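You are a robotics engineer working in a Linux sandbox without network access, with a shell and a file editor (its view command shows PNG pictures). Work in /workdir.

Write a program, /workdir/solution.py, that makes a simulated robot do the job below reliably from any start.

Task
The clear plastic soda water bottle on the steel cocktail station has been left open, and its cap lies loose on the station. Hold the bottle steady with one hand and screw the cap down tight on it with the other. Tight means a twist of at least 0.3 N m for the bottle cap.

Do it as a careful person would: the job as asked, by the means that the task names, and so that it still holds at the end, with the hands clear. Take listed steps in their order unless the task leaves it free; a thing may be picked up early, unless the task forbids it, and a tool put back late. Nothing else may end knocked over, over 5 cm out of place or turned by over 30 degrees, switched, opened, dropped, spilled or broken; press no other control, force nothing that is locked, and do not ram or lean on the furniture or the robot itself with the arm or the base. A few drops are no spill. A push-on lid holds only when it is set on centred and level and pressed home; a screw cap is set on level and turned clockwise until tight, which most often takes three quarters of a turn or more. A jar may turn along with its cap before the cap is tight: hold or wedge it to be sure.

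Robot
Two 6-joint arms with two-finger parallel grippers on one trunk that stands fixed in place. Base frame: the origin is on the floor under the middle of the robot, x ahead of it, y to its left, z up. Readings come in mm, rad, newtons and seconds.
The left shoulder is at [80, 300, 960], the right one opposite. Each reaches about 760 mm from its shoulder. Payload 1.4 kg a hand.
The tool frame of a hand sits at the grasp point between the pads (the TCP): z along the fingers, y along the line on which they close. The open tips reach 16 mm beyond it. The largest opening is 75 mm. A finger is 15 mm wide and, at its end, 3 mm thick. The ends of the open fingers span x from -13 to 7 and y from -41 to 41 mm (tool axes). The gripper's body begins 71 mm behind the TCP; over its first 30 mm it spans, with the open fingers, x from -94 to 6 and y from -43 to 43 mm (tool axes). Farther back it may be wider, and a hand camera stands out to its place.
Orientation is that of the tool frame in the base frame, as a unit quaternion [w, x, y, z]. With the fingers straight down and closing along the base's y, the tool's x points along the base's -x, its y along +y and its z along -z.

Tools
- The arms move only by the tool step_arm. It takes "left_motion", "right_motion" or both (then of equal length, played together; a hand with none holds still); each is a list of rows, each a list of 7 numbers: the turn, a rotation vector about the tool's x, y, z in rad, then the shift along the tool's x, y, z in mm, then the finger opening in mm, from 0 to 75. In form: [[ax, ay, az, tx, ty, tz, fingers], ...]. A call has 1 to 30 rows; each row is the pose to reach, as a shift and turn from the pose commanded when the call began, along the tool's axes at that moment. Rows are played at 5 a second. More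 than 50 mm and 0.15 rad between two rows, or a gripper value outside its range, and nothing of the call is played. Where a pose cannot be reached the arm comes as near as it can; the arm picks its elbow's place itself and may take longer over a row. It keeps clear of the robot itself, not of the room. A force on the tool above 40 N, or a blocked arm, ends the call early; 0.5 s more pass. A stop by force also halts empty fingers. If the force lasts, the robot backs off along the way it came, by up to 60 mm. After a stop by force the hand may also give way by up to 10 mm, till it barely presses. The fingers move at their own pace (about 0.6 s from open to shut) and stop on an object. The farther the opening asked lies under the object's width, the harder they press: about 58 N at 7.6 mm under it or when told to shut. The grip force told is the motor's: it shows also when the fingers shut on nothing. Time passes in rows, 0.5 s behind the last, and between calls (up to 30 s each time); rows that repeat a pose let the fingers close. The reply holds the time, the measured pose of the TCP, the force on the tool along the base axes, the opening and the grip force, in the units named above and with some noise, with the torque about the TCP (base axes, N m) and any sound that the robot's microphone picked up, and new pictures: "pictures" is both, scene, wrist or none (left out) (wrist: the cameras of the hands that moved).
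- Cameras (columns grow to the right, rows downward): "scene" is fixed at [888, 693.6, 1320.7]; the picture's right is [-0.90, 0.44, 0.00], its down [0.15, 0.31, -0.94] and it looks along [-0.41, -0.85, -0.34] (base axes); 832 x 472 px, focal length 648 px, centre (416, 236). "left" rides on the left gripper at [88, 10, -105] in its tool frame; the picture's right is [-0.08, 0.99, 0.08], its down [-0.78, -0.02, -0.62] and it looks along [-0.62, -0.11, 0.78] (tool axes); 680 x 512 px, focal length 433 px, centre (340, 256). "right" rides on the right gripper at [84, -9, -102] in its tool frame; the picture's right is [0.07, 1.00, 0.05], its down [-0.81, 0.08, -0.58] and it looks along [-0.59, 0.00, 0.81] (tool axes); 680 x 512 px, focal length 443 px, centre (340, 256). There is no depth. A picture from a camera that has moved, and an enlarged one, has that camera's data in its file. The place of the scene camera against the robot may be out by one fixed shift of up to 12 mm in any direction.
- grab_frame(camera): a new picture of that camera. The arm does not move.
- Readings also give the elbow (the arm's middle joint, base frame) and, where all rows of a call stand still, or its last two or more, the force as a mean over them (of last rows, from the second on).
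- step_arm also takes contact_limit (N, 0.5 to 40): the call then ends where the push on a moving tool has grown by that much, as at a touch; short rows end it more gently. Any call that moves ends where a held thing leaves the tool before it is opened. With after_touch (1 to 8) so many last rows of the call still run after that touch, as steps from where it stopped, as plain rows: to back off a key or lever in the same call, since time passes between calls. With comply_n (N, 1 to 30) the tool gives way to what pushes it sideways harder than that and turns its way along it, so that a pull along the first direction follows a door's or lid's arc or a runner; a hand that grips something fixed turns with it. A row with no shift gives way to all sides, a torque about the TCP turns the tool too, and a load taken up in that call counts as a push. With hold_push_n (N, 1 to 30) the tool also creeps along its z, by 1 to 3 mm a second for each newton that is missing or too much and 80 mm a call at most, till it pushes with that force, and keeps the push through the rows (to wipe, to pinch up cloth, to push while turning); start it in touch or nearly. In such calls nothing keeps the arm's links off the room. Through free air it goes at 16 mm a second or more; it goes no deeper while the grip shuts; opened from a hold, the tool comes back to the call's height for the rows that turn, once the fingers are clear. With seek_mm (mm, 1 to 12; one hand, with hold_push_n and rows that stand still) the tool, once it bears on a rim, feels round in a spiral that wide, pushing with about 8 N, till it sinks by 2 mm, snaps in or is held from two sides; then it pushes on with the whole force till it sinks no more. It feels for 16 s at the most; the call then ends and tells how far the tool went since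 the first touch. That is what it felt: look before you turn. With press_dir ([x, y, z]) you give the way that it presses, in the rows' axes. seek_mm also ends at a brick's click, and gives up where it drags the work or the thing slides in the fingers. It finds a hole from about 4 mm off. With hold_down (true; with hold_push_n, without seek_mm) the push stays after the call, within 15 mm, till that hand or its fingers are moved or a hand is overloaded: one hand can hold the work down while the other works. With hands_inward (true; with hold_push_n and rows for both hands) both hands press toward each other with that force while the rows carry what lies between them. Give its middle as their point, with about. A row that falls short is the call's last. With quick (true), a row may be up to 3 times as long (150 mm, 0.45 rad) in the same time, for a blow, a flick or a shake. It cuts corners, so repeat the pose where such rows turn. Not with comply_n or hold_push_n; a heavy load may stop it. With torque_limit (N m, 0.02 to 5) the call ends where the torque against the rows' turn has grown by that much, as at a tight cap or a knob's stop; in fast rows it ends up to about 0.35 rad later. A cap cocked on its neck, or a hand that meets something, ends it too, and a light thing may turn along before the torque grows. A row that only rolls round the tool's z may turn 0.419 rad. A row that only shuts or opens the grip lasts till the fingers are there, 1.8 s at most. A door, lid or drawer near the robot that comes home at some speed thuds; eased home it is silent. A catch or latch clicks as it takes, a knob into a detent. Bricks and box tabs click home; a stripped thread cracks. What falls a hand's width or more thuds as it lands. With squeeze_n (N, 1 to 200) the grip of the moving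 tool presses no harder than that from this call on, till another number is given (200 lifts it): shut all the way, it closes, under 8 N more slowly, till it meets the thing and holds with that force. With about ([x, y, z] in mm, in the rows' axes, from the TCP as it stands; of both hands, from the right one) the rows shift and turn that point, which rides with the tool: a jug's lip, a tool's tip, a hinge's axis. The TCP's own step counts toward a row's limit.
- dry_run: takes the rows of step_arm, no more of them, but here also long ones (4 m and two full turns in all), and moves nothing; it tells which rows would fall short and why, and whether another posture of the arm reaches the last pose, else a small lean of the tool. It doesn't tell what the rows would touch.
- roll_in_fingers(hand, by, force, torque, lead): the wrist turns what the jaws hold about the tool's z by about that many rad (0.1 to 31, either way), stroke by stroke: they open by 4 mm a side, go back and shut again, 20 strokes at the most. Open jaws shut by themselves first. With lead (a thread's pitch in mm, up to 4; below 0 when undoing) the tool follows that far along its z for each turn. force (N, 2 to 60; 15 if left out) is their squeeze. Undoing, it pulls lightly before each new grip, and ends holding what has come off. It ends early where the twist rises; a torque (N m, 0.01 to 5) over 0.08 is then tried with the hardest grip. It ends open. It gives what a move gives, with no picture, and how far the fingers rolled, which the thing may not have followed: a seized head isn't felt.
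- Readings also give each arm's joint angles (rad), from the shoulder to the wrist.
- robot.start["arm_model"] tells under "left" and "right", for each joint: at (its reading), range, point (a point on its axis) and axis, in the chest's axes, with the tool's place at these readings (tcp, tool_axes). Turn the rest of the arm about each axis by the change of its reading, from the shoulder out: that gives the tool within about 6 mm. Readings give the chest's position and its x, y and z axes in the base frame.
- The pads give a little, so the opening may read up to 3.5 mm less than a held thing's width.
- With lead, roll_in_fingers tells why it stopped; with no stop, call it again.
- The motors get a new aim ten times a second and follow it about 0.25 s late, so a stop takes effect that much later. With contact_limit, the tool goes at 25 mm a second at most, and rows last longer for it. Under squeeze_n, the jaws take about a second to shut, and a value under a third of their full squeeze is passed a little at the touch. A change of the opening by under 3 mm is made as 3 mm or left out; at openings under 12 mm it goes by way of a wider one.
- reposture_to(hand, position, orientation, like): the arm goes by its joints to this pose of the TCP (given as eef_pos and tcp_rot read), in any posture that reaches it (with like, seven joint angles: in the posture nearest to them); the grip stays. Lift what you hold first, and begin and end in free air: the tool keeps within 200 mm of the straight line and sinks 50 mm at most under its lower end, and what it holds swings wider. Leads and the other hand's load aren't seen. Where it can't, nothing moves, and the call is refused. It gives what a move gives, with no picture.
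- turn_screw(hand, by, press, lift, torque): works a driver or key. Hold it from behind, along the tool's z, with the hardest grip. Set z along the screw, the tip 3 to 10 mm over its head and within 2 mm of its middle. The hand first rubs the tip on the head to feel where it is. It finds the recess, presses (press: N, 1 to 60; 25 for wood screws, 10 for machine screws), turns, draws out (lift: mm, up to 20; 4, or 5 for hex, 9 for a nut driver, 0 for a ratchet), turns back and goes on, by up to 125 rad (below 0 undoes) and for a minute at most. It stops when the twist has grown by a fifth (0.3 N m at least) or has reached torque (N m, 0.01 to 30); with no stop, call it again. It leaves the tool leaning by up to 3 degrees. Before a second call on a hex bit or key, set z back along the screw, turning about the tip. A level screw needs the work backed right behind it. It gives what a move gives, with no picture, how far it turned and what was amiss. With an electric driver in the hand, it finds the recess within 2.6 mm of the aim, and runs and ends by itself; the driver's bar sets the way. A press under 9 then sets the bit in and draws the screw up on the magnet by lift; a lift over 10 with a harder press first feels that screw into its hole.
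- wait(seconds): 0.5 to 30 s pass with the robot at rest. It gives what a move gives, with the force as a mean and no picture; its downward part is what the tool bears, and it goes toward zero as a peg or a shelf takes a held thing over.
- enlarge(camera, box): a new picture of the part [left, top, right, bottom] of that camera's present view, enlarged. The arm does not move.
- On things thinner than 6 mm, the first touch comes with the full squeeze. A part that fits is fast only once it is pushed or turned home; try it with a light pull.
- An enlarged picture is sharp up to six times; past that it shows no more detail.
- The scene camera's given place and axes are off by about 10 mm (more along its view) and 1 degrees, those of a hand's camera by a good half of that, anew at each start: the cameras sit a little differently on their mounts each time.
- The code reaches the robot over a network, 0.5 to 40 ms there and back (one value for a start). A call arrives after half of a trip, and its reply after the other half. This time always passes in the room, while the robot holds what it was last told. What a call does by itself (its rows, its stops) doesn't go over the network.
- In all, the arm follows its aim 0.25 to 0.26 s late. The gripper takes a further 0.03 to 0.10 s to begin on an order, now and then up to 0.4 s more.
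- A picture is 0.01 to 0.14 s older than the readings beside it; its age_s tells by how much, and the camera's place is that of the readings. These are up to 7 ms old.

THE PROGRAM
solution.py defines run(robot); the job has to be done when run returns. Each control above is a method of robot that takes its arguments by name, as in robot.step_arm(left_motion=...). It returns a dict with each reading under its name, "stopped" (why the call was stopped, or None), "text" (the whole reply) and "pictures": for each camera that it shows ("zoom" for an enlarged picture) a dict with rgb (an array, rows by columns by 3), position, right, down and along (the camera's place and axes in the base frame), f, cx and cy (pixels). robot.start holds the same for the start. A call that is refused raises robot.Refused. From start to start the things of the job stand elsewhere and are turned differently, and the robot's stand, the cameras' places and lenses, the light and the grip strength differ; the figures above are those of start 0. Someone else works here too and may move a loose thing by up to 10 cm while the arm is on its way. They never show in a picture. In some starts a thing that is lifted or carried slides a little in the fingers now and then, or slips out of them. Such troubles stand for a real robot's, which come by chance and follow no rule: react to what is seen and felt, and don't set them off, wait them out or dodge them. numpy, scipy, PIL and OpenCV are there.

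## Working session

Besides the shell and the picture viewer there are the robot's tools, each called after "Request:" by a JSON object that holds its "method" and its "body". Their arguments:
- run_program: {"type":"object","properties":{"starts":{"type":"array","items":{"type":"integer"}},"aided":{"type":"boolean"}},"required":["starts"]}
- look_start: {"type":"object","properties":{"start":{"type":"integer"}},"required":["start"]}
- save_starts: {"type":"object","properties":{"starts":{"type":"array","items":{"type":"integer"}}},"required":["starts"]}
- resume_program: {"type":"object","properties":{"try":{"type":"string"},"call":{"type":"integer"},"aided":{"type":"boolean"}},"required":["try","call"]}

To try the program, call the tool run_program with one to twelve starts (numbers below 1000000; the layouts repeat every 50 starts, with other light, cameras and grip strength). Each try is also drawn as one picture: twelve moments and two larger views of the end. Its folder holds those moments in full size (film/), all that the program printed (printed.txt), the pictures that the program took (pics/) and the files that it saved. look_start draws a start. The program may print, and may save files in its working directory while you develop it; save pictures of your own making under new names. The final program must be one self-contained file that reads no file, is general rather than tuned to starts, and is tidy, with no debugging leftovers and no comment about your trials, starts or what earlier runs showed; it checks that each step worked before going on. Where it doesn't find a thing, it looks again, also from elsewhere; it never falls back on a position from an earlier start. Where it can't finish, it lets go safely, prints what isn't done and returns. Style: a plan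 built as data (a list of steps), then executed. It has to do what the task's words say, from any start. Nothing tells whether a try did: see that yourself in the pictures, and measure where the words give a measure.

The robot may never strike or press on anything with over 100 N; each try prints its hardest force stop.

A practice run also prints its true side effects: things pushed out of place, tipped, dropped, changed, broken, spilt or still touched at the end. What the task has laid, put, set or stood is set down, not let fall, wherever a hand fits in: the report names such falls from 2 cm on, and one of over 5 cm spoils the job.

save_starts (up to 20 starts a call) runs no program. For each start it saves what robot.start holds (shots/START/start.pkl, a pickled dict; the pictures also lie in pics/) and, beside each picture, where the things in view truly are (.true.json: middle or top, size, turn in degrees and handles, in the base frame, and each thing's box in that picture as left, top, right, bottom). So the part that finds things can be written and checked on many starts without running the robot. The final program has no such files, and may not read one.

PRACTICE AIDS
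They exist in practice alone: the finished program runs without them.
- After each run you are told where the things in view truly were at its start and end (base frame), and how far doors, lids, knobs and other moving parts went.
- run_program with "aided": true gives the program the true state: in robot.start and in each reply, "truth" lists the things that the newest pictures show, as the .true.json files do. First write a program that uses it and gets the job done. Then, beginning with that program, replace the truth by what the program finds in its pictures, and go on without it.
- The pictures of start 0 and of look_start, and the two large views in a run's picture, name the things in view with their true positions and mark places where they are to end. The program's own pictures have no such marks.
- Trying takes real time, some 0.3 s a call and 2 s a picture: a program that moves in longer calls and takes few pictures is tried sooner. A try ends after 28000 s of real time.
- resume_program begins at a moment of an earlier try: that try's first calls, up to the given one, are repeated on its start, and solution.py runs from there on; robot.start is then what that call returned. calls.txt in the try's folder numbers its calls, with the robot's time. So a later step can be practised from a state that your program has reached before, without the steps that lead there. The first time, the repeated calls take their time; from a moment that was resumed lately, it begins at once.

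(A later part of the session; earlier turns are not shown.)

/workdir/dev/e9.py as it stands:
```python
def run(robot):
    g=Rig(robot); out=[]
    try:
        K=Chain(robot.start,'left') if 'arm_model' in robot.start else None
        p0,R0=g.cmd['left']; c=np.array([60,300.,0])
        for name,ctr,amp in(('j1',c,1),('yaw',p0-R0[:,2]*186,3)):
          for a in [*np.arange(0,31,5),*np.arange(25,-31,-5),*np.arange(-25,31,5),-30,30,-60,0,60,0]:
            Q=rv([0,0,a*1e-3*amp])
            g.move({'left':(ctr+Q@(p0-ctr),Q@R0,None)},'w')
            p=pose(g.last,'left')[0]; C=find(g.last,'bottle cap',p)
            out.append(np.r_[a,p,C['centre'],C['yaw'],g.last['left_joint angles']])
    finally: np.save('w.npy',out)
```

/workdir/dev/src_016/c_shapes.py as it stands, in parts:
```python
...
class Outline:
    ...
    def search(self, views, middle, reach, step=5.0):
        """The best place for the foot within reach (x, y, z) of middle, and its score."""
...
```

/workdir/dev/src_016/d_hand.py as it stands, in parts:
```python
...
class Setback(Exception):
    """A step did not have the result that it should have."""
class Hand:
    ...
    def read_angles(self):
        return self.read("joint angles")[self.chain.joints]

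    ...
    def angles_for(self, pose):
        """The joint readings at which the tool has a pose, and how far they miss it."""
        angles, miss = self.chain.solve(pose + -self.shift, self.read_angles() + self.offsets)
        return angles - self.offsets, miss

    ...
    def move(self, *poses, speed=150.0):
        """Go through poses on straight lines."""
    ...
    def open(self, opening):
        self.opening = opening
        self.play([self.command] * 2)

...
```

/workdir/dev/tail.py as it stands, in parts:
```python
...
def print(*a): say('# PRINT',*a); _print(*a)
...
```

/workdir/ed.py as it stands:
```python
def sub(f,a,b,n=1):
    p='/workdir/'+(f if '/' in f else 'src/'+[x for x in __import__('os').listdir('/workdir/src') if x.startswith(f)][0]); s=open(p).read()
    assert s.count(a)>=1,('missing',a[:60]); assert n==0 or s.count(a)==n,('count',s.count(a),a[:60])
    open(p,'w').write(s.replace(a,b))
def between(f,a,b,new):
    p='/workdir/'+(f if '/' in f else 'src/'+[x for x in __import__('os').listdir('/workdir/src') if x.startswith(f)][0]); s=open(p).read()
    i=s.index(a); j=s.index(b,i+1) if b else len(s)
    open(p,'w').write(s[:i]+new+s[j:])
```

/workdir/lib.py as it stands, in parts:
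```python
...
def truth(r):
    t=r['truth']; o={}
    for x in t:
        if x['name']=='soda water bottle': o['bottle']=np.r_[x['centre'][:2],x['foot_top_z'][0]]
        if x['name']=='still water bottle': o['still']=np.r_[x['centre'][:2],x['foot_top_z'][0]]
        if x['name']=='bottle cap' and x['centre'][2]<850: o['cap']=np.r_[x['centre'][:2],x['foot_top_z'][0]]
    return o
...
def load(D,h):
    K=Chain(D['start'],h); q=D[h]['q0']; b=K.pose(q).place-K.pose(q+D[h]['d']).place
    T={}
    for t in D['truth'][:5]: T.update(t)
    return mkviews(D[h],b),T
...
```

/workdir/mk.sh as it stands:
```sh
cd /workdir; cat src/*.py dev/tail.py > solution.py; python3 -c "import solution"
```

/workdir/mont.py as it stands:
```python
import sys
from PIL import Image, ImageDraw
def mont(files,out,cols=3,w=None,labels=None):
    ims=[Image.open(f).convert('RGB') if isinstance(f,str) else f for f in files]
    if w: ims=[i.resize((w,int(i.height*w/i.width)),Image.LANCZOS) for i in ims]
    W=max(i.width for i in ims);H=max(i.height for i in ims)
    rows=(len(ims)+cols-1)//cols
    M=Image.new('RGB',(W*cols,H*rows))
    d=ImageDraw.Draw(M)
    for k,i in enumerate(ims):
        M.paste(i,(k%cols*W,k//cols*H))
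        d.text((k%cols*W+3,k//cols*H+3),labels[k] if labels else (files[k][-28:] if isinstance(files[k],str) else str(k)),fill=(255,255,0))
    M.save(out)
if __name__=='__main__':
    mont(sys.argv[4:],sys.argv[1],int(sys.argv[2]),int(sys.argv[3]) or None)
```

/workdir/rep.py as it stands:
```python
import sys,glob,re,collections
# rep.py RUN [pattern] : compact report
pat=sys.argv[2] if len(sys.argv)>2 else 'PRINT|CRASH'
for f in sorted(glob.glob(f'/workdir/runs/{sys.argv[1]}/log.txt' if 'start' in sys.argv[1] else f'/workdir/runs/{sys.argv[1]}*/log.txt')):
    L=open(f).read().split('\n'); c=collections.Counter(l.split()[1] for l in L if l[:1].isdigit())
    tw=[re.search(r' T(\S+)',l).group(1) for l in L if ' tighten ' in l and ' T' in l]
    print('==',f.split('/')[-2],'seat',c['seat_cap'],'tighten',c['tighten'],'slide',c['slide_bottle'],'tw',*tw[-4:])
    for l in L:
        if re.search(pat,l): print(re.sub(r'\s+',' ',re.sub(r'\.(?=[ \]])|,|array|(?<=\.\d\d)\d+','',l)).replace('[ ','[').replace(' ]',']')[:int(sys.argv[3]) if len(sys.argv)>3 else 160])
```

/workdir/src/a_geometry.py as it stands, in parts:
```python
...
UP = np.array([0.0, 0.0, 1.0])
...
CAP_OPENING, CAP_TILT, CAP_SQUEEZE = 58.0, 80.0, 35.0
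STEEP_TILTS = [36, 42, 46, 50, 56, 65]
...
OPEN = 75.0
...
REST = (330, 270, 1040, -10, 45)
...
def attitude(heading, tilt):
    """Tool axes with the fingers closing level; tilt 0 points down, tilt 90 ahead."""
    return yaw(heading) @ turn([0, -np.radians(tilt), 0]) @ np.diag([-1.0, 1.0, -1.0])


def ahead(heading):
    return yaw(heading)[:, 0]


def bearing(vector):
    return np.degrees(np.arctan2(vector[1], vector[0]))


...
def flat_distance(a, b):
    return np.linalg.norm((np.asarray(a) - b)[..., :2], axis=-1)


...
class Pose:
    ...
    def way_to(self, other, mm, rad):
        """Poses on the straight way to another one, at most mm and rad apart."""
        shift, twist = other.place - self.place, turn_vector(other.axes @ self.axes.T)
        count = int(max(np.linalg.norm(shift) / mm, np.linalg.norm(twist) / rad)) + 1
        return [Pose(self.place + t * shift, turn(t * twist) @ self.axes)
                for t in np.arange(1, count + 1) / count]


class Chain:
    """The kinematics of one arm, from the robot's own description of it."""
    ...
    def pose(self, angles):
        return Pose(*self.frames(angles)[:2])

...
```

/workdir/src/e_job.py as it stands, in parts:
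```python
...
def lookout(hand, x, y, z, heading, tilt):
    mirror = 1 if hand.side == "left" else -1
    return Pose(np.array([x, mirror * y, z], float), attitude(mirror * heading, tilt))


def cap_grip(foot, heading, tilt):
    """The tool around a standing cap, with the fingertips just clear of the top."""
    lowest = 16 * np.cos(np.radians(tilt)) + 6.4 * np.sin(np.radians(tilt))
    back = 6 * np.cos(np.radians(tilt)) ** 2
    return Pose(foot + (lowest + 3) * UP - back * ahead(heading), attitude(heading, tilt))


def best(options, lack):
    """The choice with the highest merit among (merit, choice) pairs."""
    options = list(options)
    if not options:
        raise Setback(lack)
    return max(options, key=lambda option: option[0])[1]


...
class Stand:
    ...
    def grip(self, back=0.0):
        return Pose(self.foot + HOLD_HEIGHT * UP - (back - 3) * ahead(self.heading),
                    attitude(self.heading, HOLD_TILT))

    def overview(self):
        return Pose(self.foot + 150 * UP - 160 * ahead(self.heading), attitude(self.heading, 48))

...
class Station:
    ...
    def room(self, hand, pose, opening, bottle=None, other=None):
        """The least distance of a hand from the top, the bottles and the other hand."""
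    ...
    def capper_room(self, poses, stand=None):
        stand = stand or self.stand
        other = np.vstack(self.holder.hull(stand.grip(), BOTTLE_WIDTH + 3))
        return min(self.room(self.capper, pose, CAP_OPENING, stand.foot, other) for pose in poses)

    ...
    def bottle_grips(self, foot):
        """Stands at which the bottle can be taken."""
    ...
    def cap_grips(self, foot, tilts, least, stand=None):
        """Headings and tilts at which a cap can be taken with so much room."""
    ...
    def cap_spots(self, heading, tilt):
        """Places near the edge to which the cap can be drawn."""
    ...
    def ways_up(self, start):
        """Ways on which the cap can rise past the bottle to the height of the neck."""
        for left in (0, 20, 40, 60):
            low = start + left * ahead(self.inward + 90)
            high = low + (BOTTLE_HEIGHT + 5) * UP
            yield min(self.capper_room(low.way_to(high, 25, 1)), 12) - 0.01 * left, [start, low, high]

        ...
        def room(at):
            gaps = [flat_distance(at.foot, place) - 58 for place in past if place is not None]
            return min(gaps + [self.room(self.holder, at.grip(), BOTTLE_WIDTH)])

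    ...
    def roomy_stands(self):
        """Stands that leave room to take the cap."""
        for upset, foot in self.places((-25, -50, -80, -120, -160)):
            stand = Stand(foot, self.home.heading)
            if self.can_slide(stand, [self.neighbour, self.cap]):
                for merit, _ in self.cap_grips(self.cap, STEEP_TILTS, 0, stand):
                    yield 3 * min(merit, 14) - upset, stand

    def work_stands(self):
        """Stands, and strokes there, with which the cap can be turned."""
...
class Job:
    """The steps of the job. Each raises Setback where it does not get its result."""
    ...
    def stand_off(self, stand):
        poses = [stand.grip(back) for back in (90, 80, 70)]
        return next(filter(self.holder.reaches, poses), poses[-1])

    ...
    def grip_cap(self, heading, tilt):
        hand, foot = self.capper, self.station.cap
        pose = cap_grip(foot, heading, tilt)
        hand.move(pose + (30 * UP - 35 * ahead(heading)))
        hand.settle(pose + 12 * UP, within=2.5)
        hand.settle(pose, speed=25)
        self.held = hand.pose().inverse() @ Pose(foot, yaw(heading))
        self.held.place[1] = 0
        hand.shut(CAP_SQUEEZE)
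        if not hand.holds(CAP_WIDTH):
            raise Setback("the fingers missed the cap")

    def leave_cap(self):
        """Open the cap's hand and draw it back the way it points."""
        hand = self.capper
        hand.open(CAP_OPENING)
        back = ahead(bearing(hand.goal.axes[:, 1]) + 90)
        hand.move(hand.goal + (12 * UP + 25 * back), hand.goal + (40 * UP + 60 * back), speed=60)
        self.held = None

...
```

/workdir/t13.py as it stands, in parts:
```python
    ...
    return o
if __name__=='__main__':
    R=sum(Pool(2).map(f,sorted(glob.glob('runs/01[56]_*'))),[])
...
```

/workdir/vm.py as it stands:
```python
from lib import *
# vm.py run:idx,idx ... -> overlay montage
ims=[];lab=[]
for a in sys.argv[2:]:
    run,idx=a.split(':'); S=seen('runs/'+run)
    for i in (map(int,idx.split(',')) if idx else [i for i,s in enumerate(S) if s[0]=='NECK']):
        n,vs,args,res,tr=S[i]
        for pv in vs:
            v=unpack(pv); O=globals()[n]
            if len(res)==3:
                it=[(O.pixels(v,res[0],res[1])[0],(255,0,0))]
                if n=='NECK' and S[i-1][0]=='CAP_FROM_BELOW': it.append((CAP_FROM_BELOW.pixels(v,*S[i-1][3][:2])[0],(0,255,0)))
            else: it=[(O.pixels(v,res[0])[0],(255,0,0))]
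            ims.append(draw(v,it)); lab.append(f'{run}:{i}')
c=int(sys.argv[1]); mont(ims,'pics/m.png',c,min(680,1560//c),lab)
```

```bash
cd /workdir && cat > t14.py <<'E'
from lib import *
import json,types
from multiprocessing import Pool
def layout(n):
    T={}
    for f in glob.glob(f'shots/{n}/pics/*.true.json'): T.update(truth({'truth':json.load(open(f))['things']}))
    return T
def f(a):
    n,seed=a; T=layout(n); rng=np.random.default_rng(n*100+seed); B,C,S=T['bottle'],T['cap'],T['still']
    for _ in range(5000):
        h=rng.uniform(-8,8)+(47 if n==37 else 0); e=B-rng.uniform(26,98)*ahead(h); d=lambda p:(p-e)@ahead(h)
        if 50<d(C)<105 and 24<d(S)<105: break
    what=''
    if seed:
        for _ in range(1000):
            k=rng.integers(2); v=rng.uniform(30,100)*ahead(rng.uniform(0,360)); b,c=B+v*(k==0),C+v*(k==1)
            if d(b)>30 and d(c)>25 and flat_distance(b,c)>65 and flat_distance(b,S)>78: B,C=b,c; what='BC'[k]+str(v[:2].round()); break
    rob=types.SimpleNamespace(start=pickle.load(open(f'shots/{n}/start.pkl','rb'))); j=Job(rob); st=j.station
    def put(hand,pose,name):
        q,m=hand.angles_for(pose)
        if m>10: raise Setback('unreachable '+name+' %.0f'%m)
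        a=np.zeros(7); a[hand.chain.joints]=q; hand.readings[hand.side+'_joint angles']=a
    for hd in(j.capper,j.holder): put(hd,lookout(hd,*REST),'rest')
    st.inward,st.edge,st.neighbour,st.cap=h,e,S,C; o=f'{n} {what} B{B[:2].round()} d{d(B):.0f} C{C[:2].round()} d{d(C):.0f}'
    try:
        s=best(st.bottle_grips(B),'bottle'); st.home=st.stand=s; o+=f' h{s.heading:.0f}'
        put(j.holder,s.overview(),'overview'); put(j.holder,j.stand_off(s),'standoff'); put(j.holder,s.grip(),'grip')
        r=min(st.room(j.holder,p,OPEN) for p in lookout(j.holder,*REST).way_to(s.overview(),15,.1)+s.overview().way_to(j.stand_off(s),15,.1))
        if r<8: o+=f' APPROACH{r:.0f}'
        if not any(st.cap_grips(st.cap, STEEP_TILTS + [CAP_TILT], 10)):
            st.stand=best([*st.roomy_stands(),(-np.inf,st.stand)],''); o+=f' room{(st.stand.foot-B)[:2].round()}'
        def sight(hh):
            for distance in (120, 50):
                grips = [cap_grip(st.cap, hh, tilt) for tilt in (45, 50, 55)]
                poses = [grip + -(distance + more) * grip.axes[:, 2] for more in (0, 25, 50, 75) for grip in grips]
                p=next(filter(j.capper.reaches, poses), poses[-1]); put(j.capper,p,'sight')
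                if st.capper_room([p])<0: return ' SIGHT%.0f'%st.capper_room([p])
            return ''
        if not any(st.cap_grips(st.cap,[CAP_TILT],12)):
            hh,t=best(st.cap_grips(st.cap,STEEP_TILTS,0),'steep'); o+=sight(hh); st.cap=best(st.cap_spots(hh,t),'spot'); o+=f' fetch{t}'
        hh,t=best(st.cap_grips(st.cap,[CAP_TILT],6),'level'); o+=sight(hh); g=cap_grip(st.cap,hh,t)
        put(j.capper,g+(30*UP-35*ahead(hh)),'pre'); put(j.capper,g+(40*UP-60*ahead(hh)),'leave0')
        for p in best(st.ways_up(g+25*UP),''): put(j.capper,p,'up')
        w,k=best(st.work_stands(),'work'); o+=f' work{(w.foot-B)[:2].round()} sw{w.heading-s.heading:.0f} k{np.ptp(k):.0f}'
        for hh in k[::len(k)-1]: put(j.capper,cap_grip(w.foot+220*UP,hh,80)+(40*UP-60*ahead(hh)),'leave')
    except Setback as x: o+=f' FAIL {x}'
    return o.replace('. ',' ').replace('.]',']')
if __name__=='__main__':
    A=[(n,int(s)) for s in sys.argv[2:] for n in range(40)]
    import re
    for o in Pool(2).imap(f,A):
        if re.search(sys.argv[1],o): print(re.sub(' +',' ',o))
E
time OMP_NUM_THREADS=1 python3 t14.py . 0; OMP_NUM_THREADS=1 python3 t14.py 'FAIL|APPR|SIGHT' 1 2 3
```

```text
0 B[682 -74] d92 C[659 103] d84 h20 work[-28 18] sw36 k45
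1 B[619 11] d29 C[652 94] d57 h29 work[0 0] sw12 k45
2 B[ 611 -149] d39 C[665 -36] d78 h35 work[0 0] sw0 k30
3 B[537 -51] d66 C[556 30] d89 h28 fetch46 work[0 0] sw0 k45
4 B[ 613 -132] d70 C[637 -17] d84 h22 work[0 0] sw24 k45
5 B[ 575 -107] d87 C[579 57] d95 h21 fetch36 work[0 0] sw12 k45
6 B[609 -41] d91 C[630 31] d103 h25 room[-29 -22] fetch36 work[0 0] sw12 k45
7 B[648 -62] d59 C[654 104] d85 h27 fetch36 work[0 0] sw24 k45
8 B[508 -92] d27 C[541 86] d52 h25 work[0 0] sw0 k45
9 B[ 591 -168] d62 C[616 30] d101 h29 fetch36 work[-1 20] sw12 k45
10 B[635 -60] d41 C[672 124] d76 h28 work[0 0] sw24 k45
11 B[ 579 -118] d42 C[623 134] d64 h14 work[0 0] sw12 k38
12 B[ 627 -139] d73 C[639 29] d76 h31 work[-6 20] sw24 k45
13 B[626 -51] d62 C[643 57] d65 h29 work[0 0] sw12 k45
14 B[617 -40] d77 C[636 38] d90 h25 room[-15 -24] fetch50 work[0 0] sw12 k45
15 B[ 621 -108] d85 C[607 -4] d63 h24 work[0 0] sw24 k45
16 B[ 634 -109] d98 C[598 120] d51 h-12 work[-32 22] sw48 k45
17 B[495 -70] d79 C[519 63] d87 h28 fetch36 FAIL unreachable leave0 16
18 B[ 669 -116] d61 C[665 76] d59 h17 work[-1 80] sw36 k45
19 B[654 15] d65 C[642 169] d58 h33 work[0 0] sw12 k45
20 B[608 -66] d73 C[623 67] d91 h28 fetch36 work[0 0] sw12 k45
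21 B[ 634 -103] d52 C[684 -11] d90 h24 fetch56 work[0 0] sw24 k45
22 B[614 -75] d30 C[684 79] d81 h27 work[0 0] sw12 k45
23 B[ 633 -206] d54 C[678 32] d86 h4 fetch50 work[ 6 110] sw36 k30
24 B[555 -84] d52 C[579 74] d89 h24 fetch36 work[0 0] sw0 k45
25 B[625 15] d59 C[652 122] d92 h29 fetch36 work[0 0] sw0 k45
26 B[545 -43] d33 C[584 31] d62 h28 fetch65 work[0 0] sw0 k45
27 B[ 587 -139] d47 C[635 53] d73 h27 work[0 0] sw12 k45
28 B[625 -96] d89 C[616 146] d85 h-10 fetch36 work[-25 20] sw48 k45
29 B[ 588 -213] d42 C[657 33] d87 h9 fetch42 work[ 9 59] sw36 k45
30 B[ 635 -188] d90 C[634 48] d96 h-34 fetch36 work[-27 79] sw60 k30
31 B[642 -39] d52 C[635 189] d68 h9 work[0 0] sw12 k30
32 B[676 -44] d92 C[664 80] d79 h38 work[-27 20] sw0 k45
33 B[ 630 -132] d47 C[656 50] d65 h31 work[ 1 20] sw24 k45
34 B[637 -13] d39 C[684 43] d87 h26 room[ 8 -50] fetch50 work[0 0] sw12 k45
35 B[641 -49] d86 C[634 36] d73 h28 work[0 0] sw24 k45
36 B[593 -18] d50 C[640 43] d95 h28 room[ -2 -50] fetch36 work[0 0] sw0 k45
37 B[641 -76] d34 C[553 61] d81 h26 fetch36 work[0 0] sw24 k45
38 B[ 599 -165] d46 C[639 37] d90 h4 fetch42 work[-0 20] sw36 k38
39 B[669 -38] d87 C[666 51] d88 h38 room[ 1 -25] fetch46 work[0 0] sw24 k45
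1 C[ 64 -69] B[619 11] d52 C[716 25] d150 h29 room[0 0] FAIL steep
4 C[ 35 -62] B[ 613 -132] d88 C[672 -79] d139 h22 room[0 0] FAIL steep
14 C[78 31] B[617 -40] d48 C[714 69] d153 h25 room[0 0] FAIL steep
18 C[45 16] B[ 669 -116] d84 C[710 92] d142 h17 room[0 0] FAIL steep
21 C[45 51] B[ 634 -103] d59 C[729 40] d138 h24 room[0 0] FAIL steep
38 C[ 72 -41] B[ 599 -165] d74 C[711 -4] d176 h4 room[0 0] FAIL steep
2 C[ 54 -22] B[ 611 -149] d58 C[719 -58] d157 h35 room[0 0] FAIL steep
4 C[ 35 -39] B[ 613 -132] d89 C[672 -56] d142 h22 room[0 0] FAIL steep
16 B[51 69] B[685 -40] d132 C[598 120] d51 h33 APPROACH4 work[-67 -2] sw0 k45
17 C[ -1 -39] B[495 -70] d84 C[518 24] d100 h28 fetch42 FAIL unreachable leave0 19
18 C[51 46] B[ 669 -116] d60 C[716 122] d136 h17 room[0 0] FAIL steep
23 C[ 49 -37] B[ 633 -206] d43 C[727 -5] d132 h4 room[0 0] FAIL steep
34 C[ 50 -25] B[637 -13] d50 C[734 18] d145 h26 room[0 0] FAIL steep
39 C[ 58 -28] B[669 -38] d55 C[724 23] d117 h38 room[0 0] FAIL steep
1 C[ 56 -70] B[619 11] d42 C[708 24] d131 h29 room[0 0] FAIL steep
8 C[-50 -36] B[508 -92] d63 C[491 50] d47 h25 FAIL unreachable leave0 13
9 C[ 86 -36] B[ 591 -168] d76 C[702 -6] d169 h29 room[0 0] FAIL steep
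20 C[ 99 -11] B[608 -66] d89 C[722 56] d197 h23 room[0 0] FAIL steep
35 C[90 39] B[641 -49] d77 C[724 75] d145 h28 room[0 0] FAIL steep
real	0m38.422s
user	1m9.746s
sys	0m0.306s
```

```bash
cd /workdir && cat > /tmp/p.py <<'E'
from ed import *
sub('e','''def best(options''','''def drawn_back(pose, back, up, tilt=90):
    """A tool pose drawn back the way it points and raised, with no more than this tilt."""
    heading = bearing(pose.axes[:, 1]) - 90
    tilt = min(np.degrees(np.arccos(-pose.axes[2, 2])), tilt)
    return Pose(pose.place - back * ahead(heading) + up * UP, attitude(heading, tilt))


def best(options''')
sub('e','hand.move(pose + (30 * UP - 35 * ahead(heading)))','hand.move(drawn_back(pose, 35, 30, 70))')
sub('e','''        back = ahead(bearing(hand.goal.axes[:, 1]) + 90)
        hand.move(hand.goal + (12 * UP + 25 * back), hand.goal + (40 * UP + 60 * back), speed=60)
''','''        hand.move(drawn_back(hand.goal, 25, 12, 76), drawn_back(hand.goal, 60, 40, 66), speed=60)
''')
sub('./t14.py',"g+(30*UP-35*ahead(hh))","drawn_back(g,35,30,70)")
sub('./t14.py',"g+(40*UP-60*ahead(hh))","drawn_back(g,60,40,66)")
sub('./t14.py',"cap_grip(w.foot+220*UP,hh,80)+(40*UP-60*ahead(hh))","drawn_back(cap_grip(w.foot+220*UP,hh,80),60,40,66)")
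E
PYTHONPATH=/workdir python3 /tmp/p.py; sh mk.sh; OMP_NUM_THREADS=1 python3 t14.py 'FAIL [^s]|FAIL sp|APPR|SIGHT' 0 1 2 3 4 5
```

```text
25 B[625 15] d59 C[652 122] d92 h29 fetch36 work[0 0] sw0 k45 FAIL unreachable leave 206
8 B[ 56 -22] B[ 564 -114] d105 C[541 86] d60 h5 work[0 0] sw12 k38 FAIL unreachable leave 70
25 C[63 70] B[625 15] d43 C[715 192] d131 h29 fetch46 work[0 0] sw0 k45 FAIL unreachable leave 206
31 B[ 87 -37] B[729 -76] d183 C[635 189] d75 h-22 work[-116 26] sw48 k45 FAIL unreachable leave 54
16 B[51 69] B[685 -40] d132 C[598 120] d51 h33 APPROACH4 work[-67 -2] sw0 k45 FAIL unreachable leave 45
28 C[ 64 -12] B[625 -96] d95 C[680 134] d143 h-10 fetch42 work[-30 21] sw36 k45 FAIL unreachable leave 58
25 C[76 41] B[625 15] d37 C[728 163] d145 h29 room[0 0] fetch50 work[0 0] sw0 k45 FAIL unreachable leave 206
31 B[-27 41] B[615 2] d46 C[635 189] d52 h29 work[0 0] sw0 k45 FAIL unreachable leave 185
25 C[-27 -37] B[625 15] d35 C[625 85] d29 h29 FAIL spot
8 B[ 33 -39] B[ 541 -131] d90 C[541 86] d71 h-11 work[0 0] sw12 k30 FAIL unreachable leave 65
19 B[90 17] B[744 32] d186 C[642 169] d95 h26 fetch36 work[-121 -10] sw0 k45 FAIL unreachable leave 188
25 C[ 28 -58] B[625 15] d49 C[680 64] d101 h29 room[ -3 -50] fetch46 work[0 0] sw0 k45 FAIL unreachable leave 206
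30 B[ 35 -72] B[ 670 -260] d138 C[634 48] d68 FAIL bottle
```

Request:
{"method": "run_program", "body": {"starts": [30,117,123,128,138,131,118,132,136,139,121,114], "aided": true}}

```text
start 30: the simulator could not run this start; take another

start 117: the simulator could not run this start; take another

start 123: the simulator could not run this start; take another

start 128: the simulator could not run this start; take another

start 138: the simulator could not run this start; take another

start 131: the simulator could not run this start; take another

start 118: the simulator could not run this start; take another

start 132: the simulator could not run this start; take another

start 136: the simulator could not run this start; take another

start 139: the simulator could not run this start; take another

start 121: the simulator could not run this start; take another

start 114: the simulator could not run this start; take another
```

```bash
cd /workdir; ls runs | tail -3; df -h /workdir /tmp | cat; free -g | head -2; python3 -c "import solution; print('builds')"; cat > /tmp/p.py <<'E'
from ed import *
sub('./t14.py',"for hh in k[::len(k)-1]: put(j.capper,drawn_back(cap_grip(w.foot+220*UP,hh,80),60,40,66),'leave')","""for hh in k:
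            g=cap_grip(w.foot+220*UP,hh,80); put(j.capper,g,'neck'); q=j.capper.read_angles(); put(j.capper,drawn_back(g,25,12,76),'leave1 %.0f %s'%(hh,q)); put(j.capper,drawn_back(g,60,40,66),'leave %.0f %s'%(hh,q)); put(j.capper,g,'neck')""")
E
PYTHONPATH=/workdir python3 /tmp/p.py; OMP_NUM_THREADS=1 python3 t14.py 'FAIL un' 0 1 2; python3 -c "
from lib import *
print(Chain(pickle.load(open('shots/0/start.pkl','rb')),'left').limits.round(2).tolist())"
```

```text
016_start8
016_start9
017_start29
Filesystem      Size  Used Avail Use% Mounted on
/dev/vda        252G  3.0G   79G   4% /
/dev/vda        252G  3.0G   79G   4% /
               total        used        free      shared  buff/cache   available
Mem:               3           0           3           0           0           3
builds
25 B[625 15] d59 C[652 122] d92 h29 fetch36 work[0 0] sw0 k45 FAIL unreachable leave -79 [ 0.2 0.9 0.9 0.1 0.5 -0.4] 206
8 B[ 56 -22] B[ 564 -114] d105 C[541 86] d60 h5 work[0 0] sw12 k38 FAIL unreachable leave -84 [ 0.5 0.9 0.9 0.1 0.6 -0.3] 70
25 C[63 70] B[625 15] d43 C[715 192] d131 h29 fetch46 work[0 0] sw0 k45 FAIL unreachable leave -79 [ 0.2 0.9 0.9 0.1 0.5 -0.4] 206
31 B[ 87 -37] B[729 -76] d183 C[635 189] d75 h-22 work[-116 26] sw48 k45 FAIL unreachable leave -77 [ 0.4 0.9 0.9 0 0.6 -0.3] 54
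16 B[51 69] B[685 -40] d132 C[598 120] d51 h33 APPROACH4 work[-67 -2] sw0 k45 FAIL unreachable leave -77 [ 0.3 0.9 0.9 0 0.6 -0.3] 45
28 C[ 64 -12] B[625 -96] d95 C[680 134] d143 h-10 fetch42 work[-30 21] sw36 k45 FAIL unreachable leave -80 [ 0.4 0.9 0.9 0 0.6 -0.3] 58
[[-2.5, 2.94], [-1.46, 1.98], [0.32, 2.97], [-1.46, 1.46], [0.11, 3.03], [-1.98, 1.98]]
```

Request:
{"method": "run_program", "body": {"starts": [80], "aided": true}}

```text
start 80: the program ran to its end; ended at 341 s after 223 calls; force stops 0; side effects: none; picture: runs/019_start80/film.png
truly, at the start (base frame, mm): soda water bottle middle [635.0, -188.0, 893.0], turned -83.0 degrees; still water bottle middle [586.0, -269.0, 867.0], turned -149.0 degrees; bottle cap middle [586.0, -269.0, 952.0], turned -149.0 degrees; lime juice bottle middle [558.0, -527.0, 863.0], turned -64.0 degrees; bottle cap middle [558.0, -527.0, 942.0], turned -64.0 degrees; sugar syrup bottle middle [551.0, -617.0, 896.0], turned -101.0 degrees; bottle cap middle [634.0, 48.0, 786.0], turned 103.0 degrees
truly, at the end (base frame, mm): soda water bottle middle [629.0, -188.0, 893.0], turned -87.0 degrees; bottle cap middle [586.0, -269.0, 952.0], turned -149.0 degrees; bottle cap middle [629.0, -188.0, 1003.0], turned 113.0 degrees; still water bottle middle [586.0, -269.0, 867.0], turned -149.0 degrees; bottle cap middle [558.0, -527.0, 942.0], turned -64.0 degrees; lime juice bottle middle [558.0, -527.0, 863.0], turned -64.0 degrees; sugar syrup bottle middle [551.0, -617.0, 896.0], turned -101.0 degrees
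Could not find the open bottle: the open bottle is not to be seen.
Could not find the cap: the cap is not to be seen.
Could not find the cap: the cap is not to be seen.
Could not screw the cap tight: the left arm stopped: out of reach.
Could not screw the cap tight: the left hand does not get to its place.
Could not screw the cap tight: the left hand does not get to its place.
Could not screw the cap tight: the left hand does not get to its place.
Could not screw the cap tight: the left hand does not get to its place.
Not done: the cap is not on tight.
```

```bash
cd /workdir && python3 rep.py 019 'PRINT|#b|search|cal|edge|RIVAL' 140 | grep -v calibrate; grep -n ' tighten ' runs/019_start80/log.txt | sed 's/  */ /g' | cut -c1-260 | tail -60 | head -22; python3 vm.py 4 019_start80:0,1
```

```text
== 019_start80 seat 4 tighten 108 slide 15 tw 0.02/-0.09 0.01/-0.1 -0.04/-0.08 -0.02/-0.08
# cal right [4.2 0.2 1.9] [17.4 -1 -3.9] lens [68.5 -8.4 -107.3] room -4.3
# cal left [0.9 -1.4 -2] [3.8 2.7 -0.8] lens [68.8 11.1 -110.1] room -5.5
# 0 search BOTTLE v4 [626.3 -200.2 766.7] s0.27 moved err[-8.7 -12.2 -8.3] 18.9s
# PRINT Could not find the open bottle: the open bottle is not to be seen.
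# 1 search BOTTLE v4 [636.1 -196.3 758.4] s0.28 moved err[1.1 -8.3 -16.6] 19.2s
# 2 search BOTTLE v4 [619.1 -202.3 768.7] s0.18 moved err[-15.9 -14.3 -6.3] 0.4s
# edge -4.9 [538.5 -187.8 758.4] depth 98
# 3 search STILL_WATER v4 [571.4 -274.1 767.4] s0.27 moved err[-14.6 -5.1 -7.6] 1.3s
#b e the bottle 5 ((5.5) Stand(foot=([636.1 -196.3 758.4]) heading=(-34.77))) 0.1s
# 4 search BOTTLE v1 [623.3 -182.5 761.8] s0.55 moved[-12.8 13.7 3.4] err[-11.7 5.5 -13.2] 0.3s
# 5 search BOTTLE v1 [628.1 -188.1 749.8] s0.50 moved[4.8 -5.6 -12.1] err[-6.9 -0.1 -25.2] 0.2s
# 6 search CAP v4 [628.9 36.4 761.1] s0.26 moved err[-5.1 -11.6 -13.9] 2.2s
# PRINT Could not find the cap: the cap is not to be seen.
# 7 search CAP v4 [632 35.9 757.8] s0.25 moved err[-2 -12.1 -17.2] 2.3s
# PRINT Could not find the cap: the cap is not to be seen.
# 8 search CAP v4 [630.2 37.2 758.2] s0.32 moved err[-3.8 -10.8 -16.8] 2.1s
#b take the cap 10 ((19.4) ((-18.72) 80.0)) 0.0s
# 9 search CAP v1 [614.2 43.9 769] s0.71 moved[-16 6.7 10.8] err[-19.8 -4.1 -6] 0.3s
# 10 search CAP v1 [615.1 46.5 769.3] s0.77 moved[1 2.6 0.3] err[-18.9 -1.5 -5.7] 0.3s
#b is no way up 4 (12.0 [Pose(place=([615 46.6 806.4]) axes=([[-0.2 0.3 0.9]
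#b out of reach 30 ((-92.77) (Stand(foot=([610.8 -106.3 761.8]) heading=(25.22)) [(-36.39) (-43.89) (-51.39) (-58.89) (-66.39) (-73.89)])) 1
# PRINT Could not screw the cap tight: the left arm stopped: out of reach.
# PRINT Could not screw the cap tight: the left hand does not get to its place.
# PRINT Could not screw the cap tight: the left hand does not get to its place.
# PRINT Could not screw the cap tight: the left hand does not get to its place.
# PRINT Could not screw the cap tight: the left hand does not get to its place.
# PRINT Not done: the cap is not on tight.
156:151 tighten l t247 p[ 605. -94. 1008.] e[2. 3.4 2.1] r[-0.2 -0.3 0.7] o34.7 rel[ -1.7 6.5 -20.6] T0.04/-0.08 B[ 616. -105. 893.] y-27 t1 C[ 617. -104. 1004.] y-109 t1 
157:152 tighten l t248 p[ 606. -94. 1007.] e[2.7 3.3 1.8] r[-0.2 -0.4 0.5] o34.7 rel[ -0.9 6.4 -20.9] T0.07/-0.02 B[ 616. -105. 893.] y-27 t1 C[ 617. -105. 1004.] y-117 t1 
158:153 tighten l t249 p[ 607. -94. 1008.] e[3.4 3.7 2. ] r[-0.1 -0.3 1. ] o34.7 rel[ -0.2 6.8 -20.8] T0.05/-0.04 B[ 616. -105. 893.] y-27 t1 C[ 617. -105. 1004.] y-124 t1 
159:154 tighten l t250 p[ 609. -94. 1007.] e[4.8 4.4 1.9] r[-0.1 -0.3 1. ] o34.7 rel[ 1.2 7.5 -20.8] T0.02/-0.12 B[ 616. -105. 893.] y-27 t1 C[ 617. -105. 1004.] y-131 t1 
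160:155 tighten l t252 p[ 610. -93. 1008.] e[5.4 5.2 2.4] r[-0.2 -0.5 1. ] o57.7 rel[ 1.9 8.3 -20.3] T-0.05/-0.09 B[ 616. -105. 893.] y-27 t1 C[ 617. -105. 1004.] y-131 t1 
161:156 tighten l t255 p[ 602. -98. 1006.] e[-0.5 -0.3 -3.4] r[ 0.4 0.4 -0. ] o57.7 rel[ -4.5 3.1 -22.2] T-0.04/-0.06 B[ 616. -105. 893.] y-26 t1 C[ 617. -105. 1004.] y-131 t1 
162:157 tighten l t256 p[ 603. -97. 1008.] e[ 0.3 0. -1.7] r[-0. 0.4 0.1] o57.7 rel[ -3.7 3.3 -20.5] T0.04/-0.11 B[ 616. -105. 893.] y-26 t1 C[ 617. -105. 1004.] y-131 t1 
163:158 tighten l t258 p[ 603. -98. 1010.] e[ 0.2 -0.4 -0. ] r[-0.2 0.1 0.1] o36.0 rel[ -3.6 2.7 -18.8] T-0.02/0.02 B[ 616. -105. 893.] y-26 t1 C[ 617. -104. 1004.] y-131 t1 
164:159 tighten l t259 p[ 604. -95. 1008.] e[1.1 2.6 2.3] r[-0.5 -0.2 0.8] o36.0 rel[ -2.5 5.6 -20.4] T0.09/-0.1 B[ 615. -104. 893.] y-26 t1 C[ 617. -104. 1004.] y-138 t1 
165:160 tighten l t260 p[ 605. -94. 1008.] e[2.2 3.3 2.1] r[-0.3 -0.2 0.8] o36.0 rel[ -1.5 6.3 -20.6] T0.1/-0.05 B[ 616. -104. 893.] y-27 t1 C[ 617. -104. 1004.] y-145 t1 
166:161 tighten l t261 p[ 606. -94. 1008.] e[2.4 3.4 2. ] r[-0.3 -0.2 0.8] o36.0 rel[ -1.2 6.4 -20.7] T0.0/-0.04 B[ 616. -105. 893.] y-27 t1 C[ 617. -104. 1004.] y-153 t1 
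167:162 tighten l t262 p[ 608. -94. 1008.] e[3.7 4. 2.1] r[-0.4 -0.2 1.1] o36.0 rel[ 0. 7. -20.7] T0.08/-0.11 B[ 616. -105. 893.] y-27 t1 C[ 617. -105. 1004.] y-160 t1 
168:163 tighten l t263 p[ 609. -94. 1008.] e[4.9 4.4 2.1] r[-0.3 -0.3 1.4] o35.6 rel[ 1.3 7.4 -20.7] T0.26/-0.15 B[ 616. -105. 893.] y-27 t1 C[ 618. -105. 1004.] y-167 t1 
169:164 tighten l t266 p[ 610. -93. 1008.] e[5.9 5.5 2.7] r[-0.3 -0.2 1.8] o57.7 rel[ 2.3 8.5 -20.1] T0.02/-0.07 B[ 616. -105. 893.] y-27 t1 C[ 617. -105. 1004.] y-166 t1 
170:165 tighten l t268 p[ 601. -98. 1005.] e[-1.1 -0.8 -4.1] r[ 0.2 0.6 -0.4] o57.7 rel[ -5.2 2.5 -22.9] T-0.02/-0.08 B[ 616. -105. 893.] y-27 t1 C[ 617. -104. 1004.] y-166 t1 
171:166 tighten l t269 p[ 601. -98. 1007.] e[-0.9 -0.4 -2.7] r[0.2 0.5 0. ] o57.7 rel[ -4.9 2.9 -21.5] T-0.05/-0.1 B[ 616. -105. 893.] y-27 t1 C[ 617. -104. 1004.] y-166 t1 
172:167 tighten l t270 p[ 603. -96. 1010.] e[0.6 0.8 0.4] r[ 0.1 -0.2 0.1] o57.7 rel[ -3.1 4.1 -18.4] T0.0/-0.08 B[ 616. -105. 893.] y-26 t1 C[ 617. -104. 1004.] y-166 t1 
173:168 tighten l t272 p[ 603. -96. 1010.] e[0.6 0.9 0.4] r[ 0.1 -0.2 0.1] o36.0 rel[ -3.1 4.2 -18.4] T0.04/-0.05 B[ 616. -105. 893.] y-27 t1 C[ 617. -104. 1004.] y-166 t1 
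174:169 tighten l t273 p[ 605. -94. 1008.] e[2.3 2.9 2.5] r[-0.1 -0.2 1.5] o36.0 rel[ -1.3 6.1 -20.3] T0.31/-0.19 B[ 616. -105. 893.] y-27 t1 C[ 617. -104. 1004.] y-172 t1 
175:170 tighten l t275 p[ 607. -94. 1008.] e[3.3 3.9 2.9] r[-0.2 -0.2 1.7] o35.0 rel[ -0.3 6.9 -19.9] T0.37/-0.28 B[ 616. -106. 893.] y-27 t1 C[ 618. -106. 1004.] y-175 t1 
176:171 tighten l t276 p[ 609. -93. 1008.] e[5.2 4.2 2.8] r[-0.3 -0.1 2.4] o35.0 rel[ 1.5 7.3 -19.9] T0.44/-0.33 B[ 617. -107. 894.] y-28 t1 C[ 619. -107. 1004.] y179 t1 
177:172 tighten l t278 p[ 611. -93. 1008.] e[7.1 5.2 2.9] r[-0.2 0.2 2.8] o34.1 rel[ 3.3 8.2 -19.8] T0.57/-0.39 B[ 617. -108. 894.] y-28 t2 C[ 621. -108. 1004.] y177 t2 
```

View /workdir/pics/m.png

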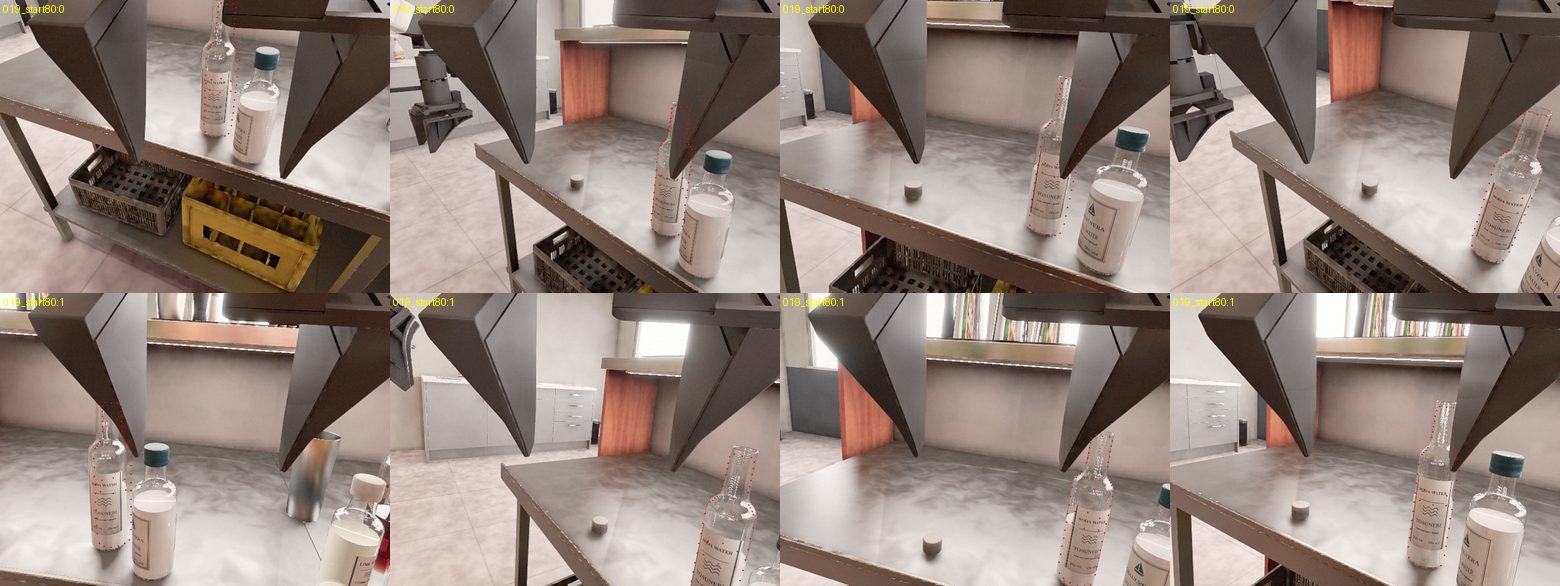

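```bash
cd /workdir && sed -n '178,190p' runs/019_start80/log.txt | sed 's/  */ /g' | cut -c1-420
```

```text
173 tighten l t279 p[ 613. -94. 1008.] e[8.2 4.7 2.6] r[-0.2 0.3 3.1] o34.1 rel[ 4.4 7.6 -20.1] T0.59/-0.4 B[ 617. -108. 894.] y-29 t2 C[ 621. -109. 1004.] y170 t2 
174 tighten l t280 p[ 613. -93. 1009.] e[9. 5.2 3.6] r[-0.3 0.8 3.7] o58.3 rel[ 5. 8.2 -19.1] T-0.02/-0.12 B[ 616. -106. 894.] y-28 t2 C[ 620. -105. 1004.] y172 t2 [('left hand out of reach, approached as far as the arm can', "row 1 (row 1: the arm can't take that pose from this posture; short by 0.0 mm and 0.07 rad)")]
# PRINT Could not screw the cap tight: the left arm stopped: out of reach.
175 tighten l t282 p[ 613. -93. 1009.] e[0. 0. 0.] r[0. 0. 0.] o58.3 rel[ 5. 8.2 -19.1] T0.0/-0.1 B[ 616. -106. 894.] y-28 t2 C[ 620. -105. 1004.] y172 t2 
176 tighten l t284 p[ 595. -102. 995.] e[ -7.8 -4.7 -14.9] r[ 0.2 0.2 -0.5] o58.3 rel[-11.7 -1.4 -33.7] T-0.05/-0.16 B[ 616. -106. 894.] y-28 t2 C[ 620. -105. 1004.] y172 t2 
177 tighten l t285 p[ 598. -98. 1001.] e[-4.6 -1.3 -8.9] r[ 0.2 0.1 -0.2] o58.3 rel[ -8.4 2.1 -27.7] T-0.03/-0.14 B[ 616. -106. 894.] y-28 t2 C[ 620. -105. 1004.] y172 t2 
178 tighten l t286 p[ 600. -96. 1001.] e[-2.8 0.9 -8.7] r[0.2 0.1 0.1] o58.3 rel[ -6.6 4.3 -27.5] T-0.02/-0.11 B[ 616. -106. 894.] y-28 t2 C[ 620. -105. 1004.] y172 t2 
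179 tighten l t286 p[ 600. -95. 1001.] e[-2.1 2. -8.6] r[-0.1 0.3 0.1] o58.3 rel[ -6. 5.2 -27.4] T0.01/-0.09 B[ 616. -106. 894.] y-28 t2 C[ 620. -105. 1004.] y172 t2 
180 tighten l t287 p[ 600. -96. 1001.] e[-2.4 1.5 -8.6] r[-0.1 0.3 0.1] o58.3 rel[ -6.3 4.7 -27.4] T0.01/-0.07 B[ 616. -106. 894.] y-28 t2 C[ 620. -105. 1004.] y172 t2 
181 tighten l t288 p[ 600. -95. 1002.] e[-2.1 2.2 -7.9] r[0.2 0.1 0.1] o58.3 rel[ -5.9 5.5 -26.7] T-0.03/-0.11 B[ 616. -106. 894.] y-28 t2 C[ 620. -105. 1004.] y172 t2 
182 tighten l t289 p[ 600. -95. 1002.] e[-2.5 1.7 -8. ] r[0.2 0.1 0.1] o58.3 rel[ -6.3 5. -26.8] T-0.01/-0.11 B[ 616. -106. 894.] y-28 t2 C[ 620. -104. 1004.] y172 t2 
183 tighten l t290 p[ 600. -95. 1001.] e[-2.2 2.2 -8.5] r[0.2 0.2 0. ] o58.3 rel[ -6.1 5.6 -27.3] T0.04/-0.1 B[ 616. -106. 894.] y-28 t2 C[ 620. -104. 1004.] y172 t2 
# PRINT Could not screw the cap tight: the left hand does not get to its place.
```

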